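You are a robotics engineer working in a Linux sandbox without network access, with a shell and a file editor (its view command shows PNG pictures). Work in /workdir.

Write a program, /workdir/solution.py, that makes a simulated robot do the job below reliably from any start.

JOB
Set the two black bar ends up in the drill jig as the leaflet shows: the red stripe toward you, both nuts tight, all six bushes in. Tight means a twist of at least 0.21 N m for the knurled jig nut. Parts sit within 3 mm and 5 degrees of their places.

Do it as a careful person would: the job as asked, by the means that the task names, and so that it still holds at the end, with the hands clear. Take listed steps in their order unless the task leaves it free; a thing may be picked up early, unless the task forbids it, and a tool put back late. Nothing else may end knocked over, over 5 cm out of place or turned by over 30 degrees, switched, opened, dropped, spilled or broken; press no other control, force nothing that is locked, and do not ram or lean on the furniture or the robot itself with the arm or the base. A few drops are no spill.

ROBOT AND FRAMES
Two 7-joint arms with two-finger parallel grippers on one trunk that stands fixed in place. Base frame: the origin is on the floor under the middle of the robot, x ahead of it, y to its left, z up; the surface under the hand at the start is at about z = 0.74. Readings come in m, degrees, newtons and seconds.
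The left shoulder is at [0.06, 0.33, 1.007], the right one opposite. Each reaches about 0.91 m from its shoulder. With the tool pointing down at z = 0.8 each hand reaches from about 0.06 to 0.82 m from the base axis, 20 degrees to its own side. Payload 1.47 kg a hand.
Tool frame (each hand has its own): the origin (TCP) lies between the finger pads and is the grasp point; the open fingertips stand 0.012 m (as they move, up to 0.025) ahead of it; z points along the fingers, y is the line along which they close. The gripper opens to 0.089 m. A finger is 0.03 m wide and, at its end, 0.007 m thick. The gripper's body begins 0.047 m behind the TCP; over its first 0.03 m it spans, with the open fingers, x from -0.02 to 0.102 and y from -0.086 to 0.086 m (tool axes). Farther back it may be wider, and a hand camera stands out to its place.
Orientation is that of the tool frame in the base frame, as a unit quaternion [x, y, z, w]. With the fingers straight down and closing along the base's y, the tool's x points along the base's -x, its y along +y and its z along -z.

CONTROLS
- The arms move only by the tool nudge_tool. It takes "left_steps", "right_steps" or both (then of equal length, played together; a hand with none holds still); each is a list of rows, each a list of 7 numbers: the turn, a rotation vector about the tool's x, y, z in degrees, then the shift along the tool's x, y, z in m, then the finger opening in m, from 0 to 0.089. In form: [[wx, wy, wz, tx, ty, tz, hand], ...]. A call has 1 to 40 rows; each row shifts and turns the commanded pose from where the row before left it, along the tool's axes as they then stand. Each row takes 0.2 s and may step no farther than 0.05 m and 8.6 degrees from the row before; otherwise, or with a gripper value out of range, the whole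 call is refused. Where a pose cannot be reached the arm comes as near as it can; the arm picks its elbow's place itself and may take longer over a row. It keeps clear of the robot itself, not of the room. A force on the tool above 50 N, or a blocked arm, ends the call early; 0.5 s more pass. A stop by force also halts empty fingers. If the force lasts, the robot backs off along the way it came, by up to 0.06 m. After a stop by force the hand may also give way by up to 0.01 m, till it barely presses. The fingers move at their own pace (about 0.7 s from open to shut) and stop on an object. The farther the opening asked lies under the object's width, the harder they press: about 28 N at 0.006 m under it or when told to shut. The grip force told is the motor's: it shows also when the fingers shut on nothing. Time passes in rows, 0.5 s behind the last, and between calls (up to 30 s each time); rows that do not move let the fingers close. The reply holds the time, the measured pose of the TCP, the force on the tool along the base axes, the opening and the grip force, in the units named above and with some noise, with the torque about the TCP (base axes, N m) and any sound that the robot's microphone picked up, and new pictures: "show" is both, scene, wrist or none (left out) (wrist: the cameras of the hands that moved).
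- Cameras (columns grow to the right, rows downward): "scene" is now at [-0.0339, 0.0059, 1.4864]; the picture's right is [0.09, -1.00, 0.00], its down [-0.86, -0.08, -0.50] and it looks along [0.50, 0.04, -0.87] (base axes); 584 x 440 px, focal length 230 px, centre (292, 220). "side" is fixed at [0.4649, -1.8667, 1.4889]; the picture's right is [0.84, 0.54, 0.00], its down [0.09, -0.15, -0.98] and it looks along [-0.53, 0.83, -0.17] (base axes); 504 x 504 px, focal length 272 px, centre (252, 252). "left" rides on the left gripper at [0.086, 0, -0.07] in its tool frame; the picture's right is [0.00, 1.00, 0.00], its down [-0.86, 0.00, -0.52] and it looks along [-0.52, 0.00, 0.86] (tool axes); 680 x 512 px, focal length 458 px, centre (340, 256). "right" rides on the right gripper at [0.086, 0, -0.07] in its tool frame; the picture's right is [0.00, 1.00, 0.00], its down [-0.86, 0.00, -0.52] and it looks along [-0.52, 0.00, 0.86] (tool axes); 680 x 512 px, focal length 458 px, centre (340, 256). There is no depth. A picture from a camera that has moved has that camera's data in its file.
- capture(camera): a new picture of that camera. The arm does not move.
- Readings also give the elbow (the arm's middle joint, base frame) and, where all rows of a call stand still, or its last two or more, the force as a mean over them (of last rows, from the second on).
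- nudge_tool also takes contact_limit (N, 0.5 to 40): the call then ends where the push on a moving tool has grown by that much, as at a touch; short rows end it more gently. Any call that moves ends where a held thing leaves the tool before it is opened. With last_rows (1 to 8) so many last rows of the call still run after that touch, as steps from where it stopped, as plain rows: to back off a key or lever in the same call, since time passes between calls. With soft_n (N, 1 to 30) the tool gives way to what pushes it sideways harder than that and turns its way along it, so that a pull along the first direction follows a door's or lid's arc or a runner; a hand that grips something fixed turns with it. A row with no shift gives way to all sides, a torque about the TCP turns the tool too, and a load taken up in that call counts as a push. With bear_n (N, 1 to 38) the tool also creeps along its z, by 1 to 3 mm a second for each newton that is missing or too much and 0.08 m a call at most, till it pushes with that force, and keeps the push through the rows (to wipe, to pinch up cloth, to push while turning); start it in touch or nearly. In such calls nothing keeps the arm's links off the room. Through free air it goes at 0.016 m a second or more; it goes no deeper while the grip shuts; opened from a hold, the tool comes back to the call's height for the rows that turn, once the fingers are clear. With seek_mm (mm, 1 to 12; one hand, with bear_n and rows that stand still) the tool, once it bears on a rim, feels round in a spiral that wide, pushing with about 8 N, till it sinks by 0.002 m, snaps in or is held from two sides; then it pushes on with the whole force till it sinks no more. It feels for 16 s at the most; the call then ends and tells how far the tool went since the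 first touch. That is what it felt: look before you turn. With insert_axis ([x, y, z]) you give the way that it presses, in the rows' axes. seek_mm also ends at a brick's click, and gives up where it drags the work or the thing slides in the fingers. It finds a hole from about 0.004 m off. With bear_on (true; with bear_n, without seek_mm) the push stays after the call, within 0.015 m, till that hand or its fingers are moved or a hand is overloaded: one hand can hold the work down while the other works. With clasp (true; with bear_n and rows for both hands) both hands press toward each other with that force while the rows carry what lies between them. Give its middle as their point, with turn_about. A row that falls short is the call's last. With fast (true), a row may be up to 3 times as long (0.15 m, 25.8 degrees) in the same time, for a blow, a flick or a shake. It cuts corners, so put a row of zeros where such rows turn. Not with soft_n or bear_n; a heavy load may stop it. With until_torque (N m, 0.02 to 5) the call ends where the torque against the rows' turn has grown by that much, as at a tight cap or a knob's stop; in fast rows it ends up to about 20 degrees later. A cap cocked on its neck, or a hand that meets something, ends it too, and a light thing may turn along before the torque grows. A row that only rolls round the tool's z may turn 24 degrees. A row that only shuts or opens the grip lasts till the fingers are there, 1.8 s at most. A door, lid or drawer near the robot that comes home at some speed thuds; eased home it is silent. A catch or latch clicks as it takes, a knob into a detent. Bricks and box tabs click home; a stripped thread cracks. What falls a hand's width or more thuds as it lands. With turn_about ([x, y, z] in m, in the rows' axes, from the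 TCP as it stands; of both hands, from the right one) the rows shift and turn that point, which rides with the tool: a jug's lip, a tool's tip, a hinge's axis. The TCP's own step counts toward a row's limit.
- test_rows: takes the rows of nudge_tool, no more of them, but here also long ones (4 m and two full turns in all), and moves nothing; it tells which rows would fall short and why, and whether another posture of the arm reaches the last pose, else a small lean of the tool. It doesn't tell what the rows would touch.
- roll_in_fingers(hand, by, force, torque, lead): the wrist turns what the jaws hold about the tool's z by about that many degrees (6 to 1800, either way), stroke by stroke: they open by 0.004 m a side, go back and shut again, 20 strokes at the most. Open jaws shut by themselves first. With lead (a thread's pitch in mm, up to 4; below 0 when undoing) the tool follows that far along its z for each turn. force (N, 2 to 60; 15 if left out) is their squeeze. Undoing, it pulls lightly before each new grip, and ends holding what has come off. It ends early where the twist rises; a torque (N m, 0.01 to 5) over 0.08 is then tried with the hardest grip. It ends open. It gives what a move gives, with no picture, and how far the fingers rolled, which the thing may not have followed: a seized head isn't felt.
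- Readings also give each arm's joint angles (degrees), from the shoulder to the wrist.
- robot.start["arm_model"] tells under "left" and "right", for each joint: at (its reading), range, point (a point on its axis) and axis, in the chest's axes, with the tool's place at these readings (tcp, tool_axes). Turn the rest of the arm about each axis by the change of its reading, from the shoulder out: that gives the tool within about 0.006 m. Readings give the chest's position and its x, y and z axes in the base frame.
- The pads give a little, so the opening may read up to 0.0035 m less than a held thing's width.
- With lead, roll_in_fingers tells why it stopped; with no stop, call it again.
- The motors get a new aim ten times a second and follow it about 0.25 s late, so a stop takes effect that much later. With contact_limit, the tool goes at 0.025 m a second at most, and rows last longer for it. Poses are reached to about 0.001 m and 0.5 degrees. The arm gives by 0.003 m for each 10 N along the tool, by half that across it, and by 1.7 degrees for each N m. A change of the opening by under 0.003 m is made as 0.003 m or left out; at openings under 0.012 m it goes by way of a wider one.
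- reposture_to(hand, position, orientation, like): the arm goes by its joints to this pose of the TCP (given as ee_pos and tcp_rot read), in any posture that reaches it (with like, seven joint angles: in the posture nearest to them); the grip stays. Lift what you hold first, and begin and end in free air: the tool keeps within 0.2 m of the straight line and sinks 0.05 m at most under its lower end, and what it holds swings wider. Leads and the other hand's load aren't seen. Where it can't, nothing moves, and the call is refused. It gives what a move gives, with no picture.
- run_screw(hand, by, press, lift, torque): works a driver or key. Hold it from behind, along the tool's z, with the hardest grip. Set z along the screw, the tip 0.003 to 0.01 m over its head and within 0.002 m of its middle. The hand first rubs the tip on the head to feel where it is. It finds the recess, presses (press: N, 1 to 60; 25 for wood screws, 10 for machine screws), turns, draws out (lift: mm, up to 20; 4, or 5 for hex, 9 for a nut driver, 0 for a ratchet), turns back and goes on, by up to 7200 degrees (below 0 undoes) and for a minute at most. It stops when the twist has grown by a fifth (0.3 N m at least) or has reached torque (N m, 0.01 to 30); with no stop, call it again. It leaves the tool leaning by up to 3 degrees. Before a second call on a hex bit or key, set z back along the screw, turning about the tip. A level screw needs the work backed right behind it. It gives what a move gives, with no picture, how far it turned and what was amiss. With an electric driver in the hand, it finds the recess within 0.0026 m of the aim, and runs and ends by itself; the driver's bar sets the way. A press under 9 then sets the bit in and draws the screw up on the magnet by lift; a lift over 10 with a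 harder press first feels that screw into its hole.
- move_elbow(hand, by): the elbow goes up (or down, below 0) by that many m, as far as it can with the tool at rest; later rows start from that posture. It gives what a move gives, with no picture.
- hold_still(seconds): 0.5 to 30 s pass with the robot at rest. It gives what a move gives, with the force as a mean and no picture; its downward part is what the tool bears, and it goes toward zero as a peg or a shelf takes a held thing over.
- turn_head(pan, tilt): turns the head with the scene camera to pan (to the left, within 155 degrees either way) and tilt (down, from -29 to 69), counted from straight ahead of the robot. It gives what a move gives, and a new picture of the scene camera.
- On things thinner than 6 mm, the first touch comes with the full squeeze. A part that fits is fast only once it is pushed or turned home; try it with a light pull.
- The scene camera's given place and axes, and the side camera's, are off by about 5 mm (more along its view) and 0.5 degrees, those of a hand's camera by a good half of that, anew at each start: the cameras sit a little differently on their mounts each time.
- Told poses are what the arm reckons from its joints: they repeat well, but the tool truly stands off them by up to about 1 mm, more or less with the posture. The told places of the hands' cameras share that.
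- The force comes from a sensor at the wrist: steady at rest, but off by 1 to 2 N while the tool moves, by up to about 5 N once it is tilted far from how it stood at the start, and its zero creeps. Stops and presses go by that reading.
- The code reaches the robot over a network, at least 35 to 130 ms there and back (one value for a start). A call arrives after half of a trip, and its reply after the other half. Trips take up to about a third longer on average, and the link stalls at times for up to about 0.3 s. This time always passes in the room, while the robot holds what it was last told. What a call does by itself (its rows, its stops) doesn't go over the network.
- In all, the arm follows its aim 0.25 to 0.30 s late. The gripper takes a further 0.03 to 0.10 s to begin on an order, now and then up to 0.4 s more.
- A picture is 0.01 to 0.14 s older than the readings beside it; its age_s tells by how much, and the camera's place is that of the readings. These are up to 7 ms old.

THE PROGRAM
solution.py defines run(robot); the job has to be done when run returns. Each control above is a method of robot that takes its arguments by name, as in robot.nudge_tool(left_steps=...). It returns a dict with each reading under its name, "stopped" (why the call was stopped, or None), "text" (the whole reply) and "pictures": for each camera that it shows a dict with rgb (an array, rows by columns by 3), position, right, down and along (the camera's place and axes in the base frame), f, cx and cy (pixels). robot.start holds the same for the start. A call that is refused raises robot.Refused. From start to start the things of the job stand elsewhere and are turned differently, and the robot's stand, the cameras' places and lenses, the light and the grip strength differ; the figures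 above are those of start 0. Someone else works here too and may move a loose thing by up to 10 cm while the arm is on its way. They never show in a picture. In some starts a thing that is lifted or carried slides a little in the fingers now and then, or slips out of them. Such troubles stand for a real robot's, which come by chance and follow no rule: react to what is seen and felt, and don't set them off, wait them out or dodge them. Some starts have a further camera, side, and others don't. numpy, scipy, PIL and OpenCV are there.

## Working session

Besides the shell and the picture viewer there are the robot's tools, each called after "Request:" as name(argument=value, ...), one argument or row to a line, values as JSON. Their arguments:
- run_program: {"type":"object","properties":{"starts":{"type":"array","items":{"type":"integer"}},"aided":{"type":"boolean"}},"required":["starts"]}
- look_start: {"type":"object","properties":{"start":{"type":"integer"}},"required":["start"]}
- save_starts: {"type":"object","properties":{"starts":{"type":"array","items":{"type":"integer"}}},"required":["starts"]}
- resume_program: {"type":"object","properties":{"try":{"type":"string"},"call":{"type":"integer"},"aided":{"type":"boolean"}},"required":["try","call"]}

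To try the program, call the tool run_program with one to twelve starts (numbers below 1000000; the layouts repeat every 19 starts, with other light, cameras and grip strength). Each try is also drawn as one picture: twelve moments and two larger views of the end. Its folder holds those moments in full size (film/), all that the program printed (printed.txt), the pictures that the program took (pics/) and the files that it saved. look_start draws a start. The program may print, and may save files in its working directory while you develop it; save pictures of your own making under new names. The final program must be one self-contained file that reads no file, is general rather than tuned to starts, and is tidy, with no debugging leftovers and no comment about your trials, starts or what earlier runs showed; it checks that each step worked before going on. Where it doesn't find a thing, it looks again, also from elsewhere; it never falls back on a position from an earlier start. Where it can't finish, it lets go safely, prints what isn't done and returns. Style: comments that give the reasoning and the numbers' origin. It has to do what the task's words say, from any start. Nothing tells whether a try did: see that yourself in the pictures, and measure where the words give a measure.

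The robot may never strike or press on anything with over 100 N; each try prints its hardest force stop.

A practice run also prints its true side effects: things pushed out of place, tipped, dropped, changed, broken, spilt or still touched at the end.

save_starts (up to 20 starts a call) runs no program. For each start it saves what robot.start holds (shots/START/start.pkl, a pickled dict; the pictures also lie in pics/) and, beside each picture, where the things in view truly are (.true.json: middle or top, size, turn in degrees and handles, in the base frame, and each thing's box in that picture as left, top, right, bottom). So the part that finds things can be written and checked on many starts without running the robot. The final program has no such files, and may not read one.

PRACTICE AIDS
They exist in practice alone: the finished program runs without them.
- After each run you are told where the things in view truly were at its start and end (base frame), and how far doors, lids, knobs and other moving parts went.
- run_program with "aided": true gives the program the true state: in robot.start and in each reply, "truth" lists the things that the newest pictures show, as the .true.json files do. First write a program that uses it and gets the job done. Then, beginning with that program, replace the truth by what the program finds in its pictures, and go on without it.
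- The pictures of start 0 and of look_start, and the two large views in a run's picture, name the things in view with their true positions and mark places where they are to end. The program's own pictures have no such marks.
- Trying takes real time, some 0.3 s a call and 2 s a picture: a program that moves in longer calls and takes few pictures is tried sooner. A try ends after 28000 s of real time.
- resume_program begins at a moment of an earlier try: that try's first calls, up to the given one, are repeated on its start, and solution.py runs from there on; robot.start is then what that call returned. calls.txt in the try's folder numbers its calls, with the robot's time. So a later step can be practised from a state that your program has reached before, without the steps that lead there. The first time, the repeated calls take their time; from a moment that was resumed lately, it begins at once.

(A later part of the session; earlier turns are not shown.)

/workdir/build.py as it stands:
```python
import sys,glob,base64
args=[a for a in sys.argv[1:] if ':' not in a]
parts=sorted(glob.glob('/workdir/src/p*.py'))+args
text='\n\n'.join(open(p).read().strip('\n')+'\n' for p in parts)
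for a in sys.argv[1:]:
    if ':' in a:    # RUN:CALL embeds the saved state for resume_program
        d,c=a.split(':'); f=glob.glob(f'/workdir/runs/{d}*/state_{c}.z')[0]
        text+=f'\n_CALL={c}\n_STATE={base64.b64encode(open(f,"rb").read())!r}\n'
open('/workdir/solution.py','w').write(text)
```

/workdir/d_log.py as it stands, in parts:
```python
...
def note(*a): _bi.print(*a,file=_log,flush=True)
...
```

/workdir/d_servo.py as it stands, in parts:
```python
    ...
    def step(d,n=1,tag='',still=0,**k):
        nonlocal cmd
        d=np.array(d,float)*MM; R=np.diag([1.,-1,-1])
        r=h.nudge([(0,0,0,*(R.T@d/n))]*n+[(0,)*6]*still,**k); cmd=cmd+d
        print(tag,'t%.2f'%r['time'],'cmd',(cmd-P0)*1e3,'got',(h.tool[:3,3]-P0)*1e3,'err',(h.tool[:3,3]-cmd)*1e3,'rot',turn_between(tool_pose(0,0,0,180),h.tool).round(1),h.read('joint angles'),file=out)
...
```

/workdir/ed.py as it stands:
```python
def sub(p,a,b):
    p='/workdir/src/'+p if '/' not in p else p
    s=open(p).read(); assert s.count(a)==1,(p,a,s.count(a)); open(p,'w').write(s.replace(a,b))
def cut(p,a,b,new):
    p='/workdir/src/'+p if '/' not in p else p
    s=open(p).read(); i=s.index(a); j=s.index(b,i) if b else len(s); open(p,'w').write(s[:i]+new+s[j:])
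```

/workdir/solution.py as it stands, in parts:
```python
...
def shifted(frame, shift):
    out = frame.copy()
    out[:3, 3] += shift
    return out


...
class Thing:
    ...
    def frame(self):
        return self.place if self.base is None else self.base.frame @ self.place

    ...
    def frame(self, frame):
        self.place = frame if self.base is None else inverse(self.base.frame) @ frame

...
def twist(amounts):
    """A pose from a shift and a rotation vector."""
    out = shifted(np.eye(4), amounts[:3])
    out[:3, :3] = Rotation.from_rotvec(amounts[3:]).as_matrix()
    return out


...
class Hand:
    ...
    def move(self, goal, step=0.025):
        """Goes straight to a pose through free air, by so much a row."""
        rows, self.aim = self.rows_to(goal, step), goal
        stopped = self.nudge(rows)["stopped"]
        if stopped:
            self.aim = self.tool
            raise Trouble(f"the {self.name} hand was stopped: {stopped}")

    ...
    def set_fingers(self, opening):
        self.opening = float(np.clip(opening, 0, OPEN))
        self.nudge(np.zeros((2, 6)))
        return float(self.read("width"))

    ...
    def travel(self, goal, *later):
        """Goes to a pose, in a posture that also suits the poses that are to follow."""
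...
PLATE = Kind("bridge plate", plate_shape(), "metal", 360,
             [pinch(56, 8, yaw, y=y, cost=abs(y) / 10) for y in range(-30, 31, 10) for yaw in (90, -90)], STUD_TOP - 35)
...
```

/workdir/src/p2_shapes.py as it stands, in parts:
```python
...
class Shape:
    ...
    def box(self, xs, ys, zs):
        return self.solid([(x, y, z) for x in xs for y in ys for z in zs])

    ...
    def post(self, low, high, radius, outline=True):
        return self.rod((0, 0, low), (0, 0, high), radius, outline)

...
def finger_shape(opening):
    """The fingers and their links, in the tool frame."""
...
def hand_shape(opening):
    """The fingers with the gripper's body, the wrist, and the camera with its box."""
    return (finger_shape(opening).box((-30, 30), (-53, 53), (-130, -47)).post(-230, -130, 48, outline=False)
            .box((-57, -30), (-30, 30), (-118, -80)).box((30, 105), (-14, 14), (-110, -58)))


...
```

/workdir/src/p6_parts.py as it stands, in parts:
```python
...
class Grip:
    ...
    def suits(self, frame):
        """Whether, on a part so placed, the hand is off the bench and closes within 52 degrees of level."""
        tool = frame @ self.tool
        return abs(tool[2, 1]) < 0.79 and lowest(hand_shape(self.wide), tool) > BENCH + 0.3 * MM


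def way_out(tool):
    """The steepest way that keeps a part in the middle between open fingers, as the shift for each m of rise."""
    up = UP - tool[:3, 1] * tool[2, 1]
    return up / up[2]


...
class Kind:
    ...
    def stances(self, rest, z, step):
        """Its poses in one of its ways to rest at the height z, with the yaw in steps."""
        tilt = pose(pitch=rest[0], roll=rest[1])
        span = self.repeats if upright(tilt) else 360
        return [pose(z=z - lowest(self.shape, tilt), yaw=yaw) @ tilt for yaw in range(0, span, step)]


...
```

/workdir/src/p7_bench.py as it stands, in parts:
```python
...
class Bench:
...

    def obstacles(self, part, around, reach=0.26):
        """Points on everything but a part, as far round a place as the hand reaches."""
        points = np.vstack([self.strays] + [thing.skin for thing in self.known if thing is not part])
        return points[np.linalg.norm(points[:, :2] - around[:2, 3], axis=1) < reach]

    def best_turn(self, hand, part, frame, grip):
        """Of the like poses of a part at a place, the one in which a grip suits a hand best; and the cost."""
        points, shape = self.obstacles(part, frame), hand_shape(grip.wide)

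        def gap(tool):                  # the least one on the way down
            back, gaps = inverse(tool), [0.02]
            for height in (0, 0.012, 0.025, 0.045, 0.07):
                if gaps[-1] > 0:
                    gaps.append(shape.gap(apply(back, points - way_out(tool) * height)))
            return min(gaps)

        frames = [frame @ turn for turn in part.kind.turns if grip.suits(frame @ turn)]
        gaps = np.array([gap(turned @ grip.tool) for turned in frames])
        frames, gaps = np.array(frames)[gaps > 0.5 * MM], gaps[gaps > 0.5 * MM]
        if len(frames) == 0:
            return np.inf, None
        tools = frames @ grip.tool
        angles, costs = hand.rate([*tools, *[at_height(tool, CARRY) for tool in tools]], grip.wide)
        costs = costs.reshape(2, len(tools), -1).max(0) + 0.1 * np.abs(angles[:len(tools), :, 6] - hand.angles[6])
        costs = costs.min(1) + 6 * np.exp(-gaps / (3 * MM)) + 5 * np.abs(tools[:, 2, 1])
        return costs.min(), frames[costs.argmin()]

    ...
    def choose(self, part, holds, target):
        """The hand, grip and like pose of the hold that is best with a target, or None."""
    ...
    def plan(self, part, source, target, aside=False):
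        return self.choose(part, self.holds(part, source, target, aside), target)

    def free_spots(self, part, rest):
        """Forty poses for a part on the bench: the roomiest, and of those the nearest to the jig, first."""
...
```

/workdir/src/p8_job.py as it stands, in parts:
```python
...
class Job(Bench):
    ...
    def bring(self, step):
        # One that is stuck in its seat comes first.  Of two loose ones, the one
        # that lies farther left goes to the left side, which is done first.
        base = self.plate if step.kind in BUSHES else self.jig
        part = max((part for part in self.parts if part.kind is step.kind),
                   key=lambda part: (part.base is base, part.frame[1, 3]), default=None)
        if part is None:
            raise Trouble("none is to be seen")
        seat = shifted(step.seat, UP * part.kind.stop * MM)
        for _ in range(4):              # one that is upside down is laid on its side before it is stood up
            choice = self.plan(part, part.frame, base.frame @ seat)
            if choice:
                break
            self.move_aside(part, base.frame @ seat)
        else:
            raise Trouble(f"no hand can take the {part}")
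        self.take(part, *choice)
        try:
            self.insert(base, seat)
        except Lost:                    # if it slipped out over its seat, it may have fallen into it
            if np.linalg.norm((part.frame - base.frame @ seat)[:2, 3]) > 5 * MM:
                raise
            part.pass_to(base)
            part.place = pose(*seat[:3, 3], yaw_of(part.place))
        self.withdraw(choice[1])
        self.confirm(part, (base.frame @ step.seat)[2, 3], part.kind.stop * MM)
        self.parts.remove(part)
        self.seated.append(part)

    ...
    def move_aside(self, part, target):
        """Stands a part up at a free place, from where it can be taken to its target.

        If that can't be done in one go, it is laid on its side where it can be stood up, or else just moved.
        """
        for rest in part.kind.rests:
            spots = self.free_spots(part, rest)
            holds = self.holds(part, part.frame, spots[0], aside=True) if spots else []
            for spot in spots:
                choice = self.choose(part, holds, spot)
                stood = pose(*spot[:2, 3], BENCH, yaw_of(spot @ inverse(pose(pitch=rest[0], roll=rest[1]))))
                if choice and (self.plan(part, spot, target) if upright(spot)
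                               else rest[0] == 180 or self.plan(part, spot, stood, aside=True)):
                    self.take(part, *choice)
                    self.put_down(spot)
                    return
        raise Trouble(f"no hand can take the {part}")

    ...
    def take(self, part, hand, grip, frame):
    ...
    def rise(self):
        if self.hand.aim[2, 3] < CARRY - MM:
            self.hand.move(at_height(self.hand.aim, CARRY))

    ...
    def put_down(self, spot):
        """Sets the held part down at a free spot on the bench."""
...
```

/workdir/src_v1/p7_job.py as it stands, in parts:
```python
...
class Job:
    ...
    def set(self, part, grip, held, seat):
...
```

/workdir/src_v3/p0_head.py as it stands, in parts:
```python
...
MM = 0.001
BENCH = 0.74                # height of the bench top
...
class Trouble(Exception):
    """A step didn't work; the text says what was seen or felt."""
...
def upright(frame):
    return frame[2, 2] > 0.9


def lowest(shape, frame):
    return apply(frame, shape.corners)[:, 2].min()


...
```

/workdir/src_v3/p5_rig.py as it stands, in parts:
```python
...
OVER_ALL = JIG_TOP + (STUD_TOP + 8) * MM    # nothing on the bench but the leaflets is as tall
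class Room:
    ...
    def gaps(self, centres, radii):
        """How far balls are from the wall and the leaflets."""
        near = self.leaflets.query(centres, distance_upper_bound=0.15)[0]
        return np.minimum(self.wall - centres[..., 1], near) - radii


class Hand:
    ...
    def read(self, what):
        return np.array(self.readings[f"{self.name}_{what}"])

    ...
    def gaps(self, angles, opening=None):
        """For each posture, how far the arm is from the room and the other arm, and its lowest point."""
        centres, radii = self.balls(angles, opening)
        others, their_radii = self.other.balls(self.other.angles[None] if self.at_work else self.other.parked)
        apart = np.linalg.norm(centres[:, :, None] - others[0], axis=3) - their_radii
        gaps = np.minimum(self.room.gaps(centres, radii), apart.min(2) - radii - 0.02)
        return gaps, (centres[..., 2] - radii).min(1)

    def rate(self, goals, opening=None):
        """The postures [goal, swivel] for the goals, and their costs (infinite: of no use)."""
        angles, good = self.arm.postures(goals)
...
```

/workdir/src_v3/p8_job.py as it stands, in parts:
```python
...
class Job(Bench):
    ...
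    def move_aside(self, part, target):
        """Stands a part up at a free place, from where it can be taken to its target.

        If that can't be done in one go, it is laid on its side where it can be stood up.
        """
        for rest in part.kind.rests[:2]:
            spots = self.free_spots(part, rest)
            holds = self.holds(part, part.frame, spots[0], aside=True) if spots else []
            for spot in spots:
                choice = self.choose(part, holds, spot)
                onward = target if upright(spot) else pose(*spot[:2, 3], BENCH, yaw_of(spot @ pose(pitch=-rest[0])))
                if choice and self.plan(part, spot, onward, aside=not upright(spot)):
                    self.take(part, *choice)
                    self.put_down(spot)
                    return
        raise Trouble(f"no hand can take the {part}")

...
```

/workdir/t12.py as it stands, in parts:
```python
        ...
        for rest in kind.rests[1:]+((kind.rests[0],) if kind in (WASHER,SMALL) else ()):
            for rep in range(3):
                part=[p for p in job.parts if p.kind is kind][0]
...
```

```bash
cd /workdir && export OPENBLAS_NUM_THREADS=1; python3 - <<'EOF'
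from ed import *
sub('p5_rig.py','''        gaps = np.minimum(self.room.gaps(centres, radii), apart.min(2) - radii - 0.02)
        return gaps, (centres[..., 2] - radii).min(1)''','''        gaps = np.minimum(self.room.gaps(centres, radii), apart.min(2) - radii - 0.02)
        # Under a leaning hand the wrist (balls 8 to 11) may come low; the rest of the arm stays over everything.
        heights = centres[..., 2] - radii
        gaps[:, :12] = np.minimum(gaps[:, :12], heights[:, :12] - np.repeat([OVER_ALL, BENCH + 0.05], [8, 4]))
        return gaps, heights.min(1)''')
sub('p2_shapes.py','''    return (finger_shape(opening).box((-30, 30), (-53, 53), (-130, -47)).post(-230, -130, 48, outline=False)
            .box((-57, -30), (-30, 30), (-118, -80)).box((30, 105), (-14, 14), (-110, -58)))''','''    return (finger_shape(opening).box((-30, 30), (-53, 53), (-130, -47))
            .post(-210, -130, 48).post(-320, -210, 70)
            .box((-57, -30), (-30, 30), (-118, -80)).box((30, 105), (-14, 14), (-110, -58)))''')
sub('p7_bench.py','reach=0.26','reach=0.33')
sub('p7_bench.py','''costs = costs.min(1) + 6 * np.exp(-gaps / (3 * MM)) + 5 * np.abs(tools[:, 2, 1])''','''slant = 5 * np.abs(tools[:, 2, 1]) + 4 * (1 + tools[:, 2, 2])
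        costs = costs.min(1) + 6 * np.exp(-gaps / (3 * MM)) + slant''')
cut('p8_job.py','''        for rest in part.kind.rests:
            spots = self.free_spots(part, rest)
            holds''','''                    self.take(part, *choice)
                    self.put_down(spot)''','''        standing = part.kind.stances(part.kind.rests[0], BENCH, 360)[0]
        for rest in part.kind.rests:
            spots = self.free_spots(part, rest)
            holds = self.holds(part, part.frame, spots[0], aside=True) if spots else []
            for spot in spots:
                choice = self.choose(part, holds, spot)
                if choice and (self.plan(part, spot, target) if upright(spot)
                               else rest[0] == 180 or self.holds(part, spot, standing, aside=True)):
''')
EOF
sed -i 's/for rep in range(3)/for rep in range(2)/' t12.py
(timeout 540 python3 t12.py 1 19  > o1.txt 2>&1 &) ; timeout 540 python3 t12.py 2 23  > o2.txt 2>&1; sleep 30; cat o1.txt o2.txt | cut -c1-150
```

```text
19 spigot (101.3, 0) [445. 438.] gap 57 ok  spi:lL56>(440,280) spi:l0 3s
19 spigot (101.3, 0) [563. 151.] gap 39 ok  spi:lL14>(600,200 side) spi:lL56>(440,280) spi:l0 16s
19 spigot (180, 0) [572. 443.] gap 89 ok  spi:lL55>(600,200 side) spi:lL56>(440,280) spi:l0 11s
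19 spigot (180, 0) [351. 447.] gap 5 ok  spi:lL55>(600,200 side) spi:lL56>(440,280) spi:l0 11s
19 saddle (90, 0) [555.  28.] gap 7 FAIL no hand can take the saddle  6s
19 saddle (90, 0) [480. 394.] gap 34 ok  sad:lL5>(600,220 side) sad:lL25>(340,-39) sad:l0 27s
19 saddle (0, 90) [377. 388.] gap 7 ok  sad:lL5>(340,-19 side) sad:lL55>(600,260) sad:l0 12s
19 saddle (0, 90) [347. 379.] gap 8 ok  sad:lL5>(340,-19 side) sad:lL55>(600,260) sad:l0 10s
19 saddle (180, 0) [544. 223.] gap 5 ok  sad:lL25>(340,-19 side) sad:lL55>(600,260) sad:l0 6s
19 saddle (180, 0) [502. 386.] gap 10 ok  sad:lL35>(340,-19 side) sad:lL55>(600,260) sad:l0 7s
19 bar end (2.3, 90) [314. 313.] gap 31 ok  bar:rL58>(560,-99 side) bar:rL62>(520,-59) bar:r2 5s
19 bar end (2.3, 90) [530. 409.] gap 29 ok  bar:lL2>(380,-39 side) bar:rL62>(520,-59) bar:r2 4s
19 bar end (2.3, -90) [364. 384.] gap 3 ok  bar:lL2>(520,-39 side) bar:lL62>(520,-59) bar:l2 5s
19 bar end (2.3, -90) [576. 120.] gap 24 ok  bar:lL62>(520,-59) bar:l2 2s
19 sleeve (90, 0) [513. 324.] gap 73 ok  sle:lL25>(580,220) sle:l0 4s
19 sleeve (90, 0) [342. 179.] gap 17 ok  sle:lL5>(460,260 side) sle:lL25>(580,220) sle:l0 11s
19 washer (90, 0) [466. 388.] gap 109 FAIL the left arm finds no clear way to [0.48  0.207 0.91 ]  was:lL15 9s
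19 washer (90, 0) [392. 270.] gap 52 ok  was:lL15 8s
19 washer (0, 0) [516. 366.] gap 136 ok  was:l1 1s
19 washer (0, 0) [512. 279.] gap 57 ok  was:l1 1s
19 nut (90, 0) [555. 321.] gap 98 ok  nut:rL30>(340,120 side) nut:rL35>(460,280) nut:l0 28s
19 nut (90, 0) [365.  70.] gap 24 ok  nut:lL25>(460,280) nut:l0 5s
19 nut (180, 0) [444. 363.] gap 94 ok  nut:lL65>(340,40 side) nut:lL25>(460,280) nut:l0 8s
19 nut (180, 0) [515. 247.] gap 22 ok  nut:lL65>(340,40 side) nut:lL25>(460,280) nut:l0 8s
19 small bush (90, 0) [347. 444.] gap 32 ok  sma:lL5>(340,120 side) sma:lL65>(340,120) sma:l2 9s
19 small bush (90, 0) [387. 391.] gap 75 ok  sma:lL5>(340,120 side) sma:lL65>(340,120) sma:l2 10s
19 small bush (180, 0) [341. 340.] gap 120 ok  sma:lL25>(340,120 side) sma:lL65>(340,120) sma:l2 6s
19 small bush (180, 0) [534. 186.] gap 9 FAIL no hand can take the small bush  3s
19 small bush (0, 0) [476. 322.] gap 106 ok  sma:l3 1s
19 small bush (0, 0) [561. 101.] gap 11 ok  sma:l4 1s
19 large bush (90, 0) [574. 351.] gap 84 ok  lar:lL15>(320,160 side) lar:lL65>(320,160) lar:l3 16s
19 large bush (90, 0) [410. 237.] gap 19 ok  lar:lL0>(320,160 side) lar:lL65>(320,160) lar:l3 8s
19 large bush (180, 0) [440. 447.] gap 87 ok  lar:lL25>(320,160 side) lar:lL65>(320,160) lar:l3 4s
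19 large bush (180, 0) [384. 347.] gap 129 ok  lar:lL25>(320,160 side) lar:lL65>(320,160) lar:l3 4s
23 spigot (101.3, 0) [332. 280.] gap 30 ok  spi:lL56>(480,280) spi:l0 4s
23 spigot (101.3, 0) [382. 306.] gap 20 ok  spi:lL56>(480,280) spi:l0 3s
23 spigot (180, 0) [479. 446.] gap 55 FAIL no hand can take the spigot  spi:lL55>(480,260 side) spi:lL4>(480,260 side) spi:lL4>(480,260 side) spi:lL4>
23 spigot (180, 0) [401. 240.] gap 15 FAIL no hand can take the spigot  spi:lL55>(480,260 side) spi:lL4>(480,260 side) spi:lL4>(480,260 side) spi:lL4>
23 saddle (90, 0) [557. 222.] gap 14 ok  sad:lL5>(460,260 side) sad:lL35>(400,280) sad:l0 15s
23 saddle (90, 0) [362. 408.] gap 20 ok  sad:lL25>(600,220) sad:l0 2s
23 saddle (0, 90) [537. 300.] gap 32 ok  sad:lL35>(400,280) sad:l0 1s
23 saddle (0, 90) [417. 243.] gap 17 ok  sad:lL55>(400,280) sad:l0 1s
23 saddle (180, 0) [549. 286.] gap 55 ok  sad:lL65>(580,220 side) sad:lL35>(400,280) sad:l0 6s
23 saddle (180, 0) [399. 246.] gap 11 ok  sad:lL25>(380,280 side) sad:rL25>(560,280) sad:l0 6s
23 bar end (2.3, 90) [570. 277.] gap 50 ok  bar:lL2>(600,260 side) bar:lL62>(580,240) bar:l2 5s
23 bar end (2.3, 90) [439. 289.] gap 31 ok  bar:lL2>(600,260 side) bar:lL62>(580,240) bar:l2 5s
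23 bar end (2.3, -90) [444. 432.] gap 35 ok  bar:lL2>(400,260 side) bar:lL62>(380,280) bar:l2 5s
23 bar end (2.3, -90) [494. 260.] gap 23 ok  bar:lL2>(400,260 side) bar:lL62>(380,280) bar:l2 5s
23 sleeve (90, 0) [573. 211.] gap 43 ok  sle:lL35>(580,220) sle:l0 5s
23 sleeve (90, 0) [406. 246.] gap 7 ok  sle:lL15>(460,260 side) sle:lL25>(580,220) sle:l0 9s
23 washer (90, 0) [348. 105.] gap 41 FAIL the left arm finds no clear way to [0.484 0.205 0.91 ]  was:lL15 6s
23 washer (90, 0) [567.  37.] gap 23 FAIL no hand can take the washer  21s
23 washer (0, 0) [460. 357.] gap 60 ok  was:l1 1s
23 washer (0, 0) [325.  93.] gap 31 ok  was:l1 1s
23 nut (90, 0) [431. 311.] gap 74 ok  nut:lL35>(460,280) nut:l0 5s
23 nut (90, 0) [551. 400.] gap 128 ok  nut:lL5>(460,-39 side) nut:lL35>(460,280) nut:l0 27s
23 nut (180, 0) [322. 450.] gap 53 ok  nut:lL65>(460,280 side) nut:lL35>(460,280) nut:l0 8s
23 nut (180, 0) [428. 372.] gap 25 ok  nut:lL65>(460,280 side) nut:lL35>(460,280) nut:l0 9s
23 small bush (90, 0) [455. 367.] gap 134 ok  sma:lL5>(340,120 side) sma:lL65>(340,120) sma:l2 8s
23 small bush (90, 0) [417. 449.] gap 198 ok  sma:lL5>(340,120 side) sma:lL65>(340,120) sma:l2 7s
23 small bush (180, 0) [569.  30.] gap 32 ok  sma:lL5>(340,120 side) sma:lL25>(340,120 side) sma:lL65>(340,120) sma:l2 12s
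23 small bush (180, 0) [546. 262.] gap 52 ok  sma:lL25>(340,120 side) sma:lL65>(340,120) sma:l2 6s
23 small bush (0, 0) [360. 257.] gap 53 ok  sma:l2 2s
23 small bush (0, 0) [386.  58.] gap 3 FAIL no hand can take the small bush  3s
23 large bush (90, 0) [552. 312.] gap 102 ok  lar:lL5>(340,100 side) lar:lL65>(340,120) lar:l4 9s
23 large bush (90, 0) [363. 126.] gap 11 ok  lar:lL5>(340,100 side) lar:lL65>(340,120) lar:l4 6s
23 large bush (180, 0) [569. 435.] gap 218 ok  lar:lL25>(340,100 side) lar:lL65>(340,120) lar:l4 5s
23 large bush (180, 0) [466. 292.] gap 74 ok  lar:lL25>(340,100 side) lar:lL65>(340,120) lar:l4 5s
```

```bash
cd /workdir && export OPENBLAS_NUM_THREADS=1; python3 - <<'EOF'
from ed import *
cut('p6_parts.py','''        """Whether, on a part so placed, the hand is off''','''def way_out''','''        """Whether, on a part so placed, the hand is off the bench, leans under 70 degrees and closes level within 52."""
        tool = frame @ self.tool
        return tool[2, 2] < -0.34 and abs(tool[2, 1]) < 0.79 and lowest(hand_shape(self.wide), tool) > BENCH + 0.3 * MM


''')
cut('p8_job.py','''        standing = part.kind.stances''','''        raise Trouble(f"no hand can take the {part}")

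    # Taking''','''        rests = part.kind.rests
        for rest in rests:
            for spot, choice in self.placings(part, part.frame, rest):
                if (self.plan(part, spot, target) if upright(spot)
                        else rest[0] == 180 or any(self.placings(part, spot, rests[0]))):
                    self.take(part, *choice)
                    self.put_down(spot)
                    return
''')
s=open('src/p7_bench.py').read()
s+='''
    def placings(self, part, source, rest):
        """The free spots that a part can be brought to, to rest in some way; each with the choice of hold."""
        spots = self.free_spots(part, rest)
        holds = self.holds(part, source, spots[0], aside=True) if spots else []
        for spot in spots:
            choice = self.choose(part, holds, spot)
            if choice:
                yield spot, choice
'''
open('src/p7_bench.py','w').write(s)
EOF
(timeout 540 python3 t12.py 3 27 spi,sad,bar,was,nut,sma > o1.txt 2>&1 &) ; timeout 540 python3 t12.py 2 23 spi,was,sle > o2.txt 2>&1; timeout 300 python3 t12.py 4 29 spi,sad,bar  >> o2.txt 2>&1; cat o1.txt o2.txt | cut -c1-150
```

```text
27 spigot (101.3, 0) [525. 275.] gap 15 ok  spi:lL36>(660,320) spi:l0 3s
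27 spigot (101.3, 0) [513. 292.] gap 15 ok  spi:lL36>(660,320) spi:l0 3s
27 spigot (180, 0) [666. 187.] gap 31 ok  spi:lL45>(660,300 side) spi:lL36>(660,320) spi:l0 15s
27 spigot (180, 0) [408. 498.] gap 45 ok  spi:lL45>(660,300 side) spi:lL36>(660,320) spi:l0 12s
27 saddle (90, 0) [416. 378.] gap 20 ok  sad:lL55>(660,320) sad:l0 4s
27 saddle (90, 0) [659. 153.] gap 4 FAIL no hand can take the saddle  sad:lL5>(660,320 side) sad:lL5>(660,320 side) sad:lL5>(660,320 side) sad:lL5>(66
27 saddle (0, 90) [632. 356.] gap 46 ok  sad:lL55>(660,320) sad:l0 1s
27 saddle (0, 90) [613. 455.] gap 56 ok  sad:lL5>(660,300 side) sad:lL35>(660,320) sad:l0 13s
27 saddle (180, 0) [482. 312.] gap 4 FAIL no hand can take the saddle  sad:lL55>(660,320 side) sad:lL5>(660,320 side) sad:lL5>(660,320 side) sad:lL5>(
27 saddle (180, 0) [456. 396.] gap 10 FAIL no hand can take the saddle  sad:lL55>(660,320 side) sad:lL5>(660,320 side) sad:lL5>(660,320 side) sad:lL5>
27 bar end (2.3, 90) [463. 442.] gap 36 ok  bar:lL2>(600,460 side) bar:lL62>(640,400) bar:l2 14s
27 bar end (2.3, 90) [572. 496.] gap 75 ok  bar:lL62>(640,400) bar:l2 1s
27 bar end (2.3, -90) [637. 494.] gap 50 ok  bar:lL2>(640,420 side) bar:lL62>(400,460) bar:l2 9s
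27 bar end (2.3, -90) [627. 429.] gap 27 ok  bar:lL2>(640,420 side) bar:lL62>(400,460) bar:l2 10s
23 spigot (101.3, 0) [332. 280.] gap 30 ok  spi:lL56>(480,280) spi:l0 3s
23 spigot (101.3, 0) [382. 306.] gap 20 ok  spi:lL56>(480,280) spi:l0 3s
23 spigot (180, 0) [479. 446.] gap 55 ok  spi:lL55>(520,260 side) spi:lL36>(480,280) spi:l0 12s
23 spigot (180, 0) [401. 240.] gap 15 ok  spi:lL55>(520,260 side) spi:lL36>(480,280) spi:l0 13s
23 sleeve (90, 0) [557. 222.] gap 4 ok  sle:lL16>(460,260 side) sle:lL25>(580,220) sle:l0 10s
23 sleeve (90, 0) [362. 408.] gap 20 ok  sle:lL25>(580,220) sle:l0 4s
23 washer (90, 0) [537. 300.] gap 84 FAIL no hand can take the washer  59s
23 washer (90, 0) [417. 243.] gap 28 FAIL no hand can take the washer  49s
23 washer (0, 0) [540. 207.] gap 9 FAIL no hand can take the washer  1s
23 washer (0, 0) [549. 286.] gap 70 ok  was:l1 1s
29 spigot (101.3, 0) [593. 255.] gap 17 ok  spi:lL36>(660,40) spi:l0 3s
29 spigot (101.3, 0) [571. 453.] gap 20 ok  spi:lL4>(660,60 side) spi:rL56>(660,40) spi:r0 14s
29 spigot (180, 0) [457. 446.] gap 9 ok  spi:rL65>(660,60 side) spi:rL56>(660,40) spi:r0 14s
29 spigot (180, 0) [406. 284.] gap 10 ok  spi:lL45>(660,60 side) spi:rL56>(660,40) spi:r0 12s
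29 saddle (90, 0) [548. 435.] gap 17 ok  sad:lL5>(680,-79 side) sad:lL35>(660,40) sad:l0 39s
29 saddle (90, 0) [491. 236.] gap 14 ok  sad:lL35>(660,40) sad:l0 2s
29 saddle (0, 90) [499. 299.] gap 30 ok  sad:lL35>(660,40) sad:l0 1s
29 saddle (0, 90) [609. 232.] gap 6 ok  sad:lL55>(660,-79) sad:r0 1s
29 saddle (180, 0) [594. 423.] gap 36 ok  sad:lL45>(660,-79 side) sad:rL35>(660,40) sad:r0 9s
29 saddle (180, 0) [421.  46.] gap 10 ok  sad:rL55>(660,-99 side) sad:lL65>(660,-79) sad:r0 12s
29 bar end (2.3, 90) [529. 266.] gap 3 ok  bar:rL2>(680,40 side) bar:rL62>(580,-139) bar:r2 8s
29 bar end (2.3, 90) [610. 275.] gap 18 ok  bar:lL2>(620,-99 side) bar:rL62>(580,-139) bar:r2 10s
29 bar end (2.3, -90) [450. 347.] gap 15 ok  bar:lL2>(600,-119 side) bar:lL62>(520,-79) bar:l2 17s
29 bar end (2.3, -90) [624. 328.] gap 29 ok  bar:lL2>(600,-119 side) bar:lL62>(520,-79) bar:l2 15s
```

```bash
cd /workdir && pkill -f t12.py; export OPENBLAS_NUM_THREADS=1; python3 - <<'EOF'
from ed import *
cut('p8_job.py','''        rests = part.kind.rests
        for rest in rests:''','''                    self.take(part, *choice)
                    self.put_down(spot)''','''        def leads_on(spot):
            if upright(spot):
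                return self.plan(part, spot, target)
            return any(leads_on(stood) for stood, _ in self.placings(part, spot, part.kind.rests[0]))

        for rest in part.kind.rests:
            for spot, choice in self.placings(part, part.frame, rest):
                if rest[0] == 180 or leads_on(spot):
''')
EOF
sed -n '/def move_aside/,/# Taking/p' src/p8_job.py
(timeout 300 python3 t12.py 3 27 spi,sad > o1.txt 2>&1 &) ; timeout 300 python3 t12.py 5 30 sle,nut,sma > o2.txt 2>&1;  cat o1.txt o2.txt | cut -c1-150
```

```text
    def move_aside(self, part, target):
        """Stands a part up at a free place, from where it can be taken to its target.

        If that can't be done in one go, it is laid on its side where it can be stood up, or else just moved.
        """
        def leads_on(spot):
            if upright(spot):
                return self.plan(part, spot, target)
            return any(leads_on(stood) for stood, _ in self.placings(part, spot, part.kind.rests[0]))

        for rest in part.kind.rests:
            for spot, choice in self.placings(part, part.frame, rest):
                if rest[0] == 180 or leads_on(spot):
                    self.take(part, *choice)
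                    self.put_down(spot)
                    return
        raise Trouble(f"no hand can take the {part}")

    # Taking
27 spigot (101.3, 0) [525. 275.] gap 15 ok  spi:lL36>(660,320) spi:l0 3s
27 spigot (101.3, 0) [513. 292.] gap 15 ok  spi:lL36>(660,320) spi:l0 3s
27 spigot (180, 0) [666. 187.] gap 31 ok  spi:lL45>(660,300 side) spi:lL36>(660,320) spi:l0 15s
27 spigot (180, 0) [408. 498.] gap 45 ok  spi:lL45>(660,300 side) spi:lL36>(660,320) spi:l0 13s
27 saddle (90, 0) [416. 378.] gap 20 ok  sad:lL55>(660,320) sad:l0 4s
27 saddle (90, 0) [659. 153.] gap 4 ok  sad:lL15>(660,320 side) sad:lL35>(660,320) sad:l0 16s
27 saddle (0, 90) [632. 356.] gap 46 ok  sad:lL55>(660,320) sad:l0 1s
27 saddle (0, 90) [613. 455.] gap 56 ok  sad:lL5>(660,300 side) sad:lL35>(660,320) sad:l0 13s
27 saddle (180, 0) [482. 312.] gap 4 ok  sad:lL65>(660,340 side) sad:lL35>(660,320) sad:l0 14s
27 saddle (180, 0) [456. 396.] gap 10 ok  sad:lL35>(460,340 side) sad:lL35>(660,320) sad:l0 15s
30 sleeve (90, 0) [625. 323.] gap 81 ok  sle:lL35>(680,-39) sle:r0 5s
30 sleeve (90, 0) [484. -16.] gap 10 ok  sle:rL25>(680,-39) sle:r0 4s
30 nut (90, 0) [420. 409.] gap 104 ok  nut:lL25>(420,60) nut:l0 4s
30 nut (90, 0) [670. 363.] gap 121 ok  nut:lL25>(420,60) nut:l0 4s
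30 nut (180, 0) [425. 265.] gap 56 ok  nut:lL65>(420,60 side) nut:lL25>(420,60) nut:l0 8s
30 nut (180, 0) [642.  62.] gap 6 FAIL no hand can take the nut  8s
30 small bush (90, 0) [643. -32.] gap 22 ok  sma:lL5>(440,120 side) sma:lL65>(440,60) sma:l2 14s
30 small bush (90, 0) [495. 322.] gap 139 ok  sma:lL5>(440,120 side) sma:lL65>(440,60) sma:l2 15s
30 small bush (180, 0) [447. 274.] gap 87 FAIL no hand can take the small bush  sma:lL5>(440,60 side) sma:lL5>(440,60 side) sma:lL5>(440,60 side) sma:
30 small bush (180, 0) [528. 319.] gap 133 FAIL no hand can take the small bush  sma:lL5>(440,60 side) sma:lL5>(440,60 side) sma:lL5>(440,60 side) sma
30 small bush (0, 0) [494. 319.] gap 134 ok  sma:l4 1s
30 small bush (0, 0) [544. 187.] gap 22 ok  sma:l2 1s
```

```bash
cd /workdir && export OPENBLAS_NUM_THREADS=1; python3 - <<'EOF'
from ed import *
sub('p8_job.py','''        If that can't be done in one go, it is laid on its side where it can be stood up, or else just moved.
''','''        If that can't be done in one go, it is laid on its side where it can be stood up.
        One that is upside down gains by any move.
''')
sub('p8_job.py','''                if rest[0] == 180 or leads_on(spot):''','''                if part.frame[2, 2] < -0.5 and not upright(spot) or leads_on(spot):''')
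sub('p8_job.py','''        for _ in range(4):              # one that is upside down is laid on its side before it is stood up''','''        for _ in range(5):              # one that is upside down takes up to four moves to stand up''')
EOF
cat > e_slip.py <<'EOF'
# dev test of the recovery: lets go of some parts on the way
_carry=Job.carry; _done=set(); _rng=[None]; _SEED=1; _P_DROP=0.3
def carry(self,frame,height):
    hand=self.hand; step=self.todo[0]
    if _rng[0] is None: _rng[0]=np.random.default_rng([_SEED,int(abs(self.jig.frame[0,3]*1e3)),int(abs(self.jig.frame[1,3]*1e3))])
    r=_rng[0]
    if id(step) not in _done and hand.part.kind is step.kind and upright(hand.part.frame):
        _done.add(id(step))
        if r.random()<_P_DROP:
            self.rise(); a=hand.aim
            T=shifted(a,(frame[:3,3]-a[:3,3])*(1,1,0)*r.uniform(0,1))
            T=T@twist(np.r_[0,0,0,r.normal(size=2)*(0.08 if step.kind is PLATE else 0.2),0])
            try: hand.travel(T)
            except OutOfReach: pass
            note('== DROP',step,(hand.part.frame[:3,3]*1e3).round())
            hand.set_fingers(hand.grip.width+5*MM)
    return _carry(self,frame,height)
Job.carry=carry
EOF
python3 build.py d_log.py e_slip.py && python3 -c "import ast;ast.parse(open('solution.py').read())"; cp -r src src_v4
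```

```text
(no output)
```

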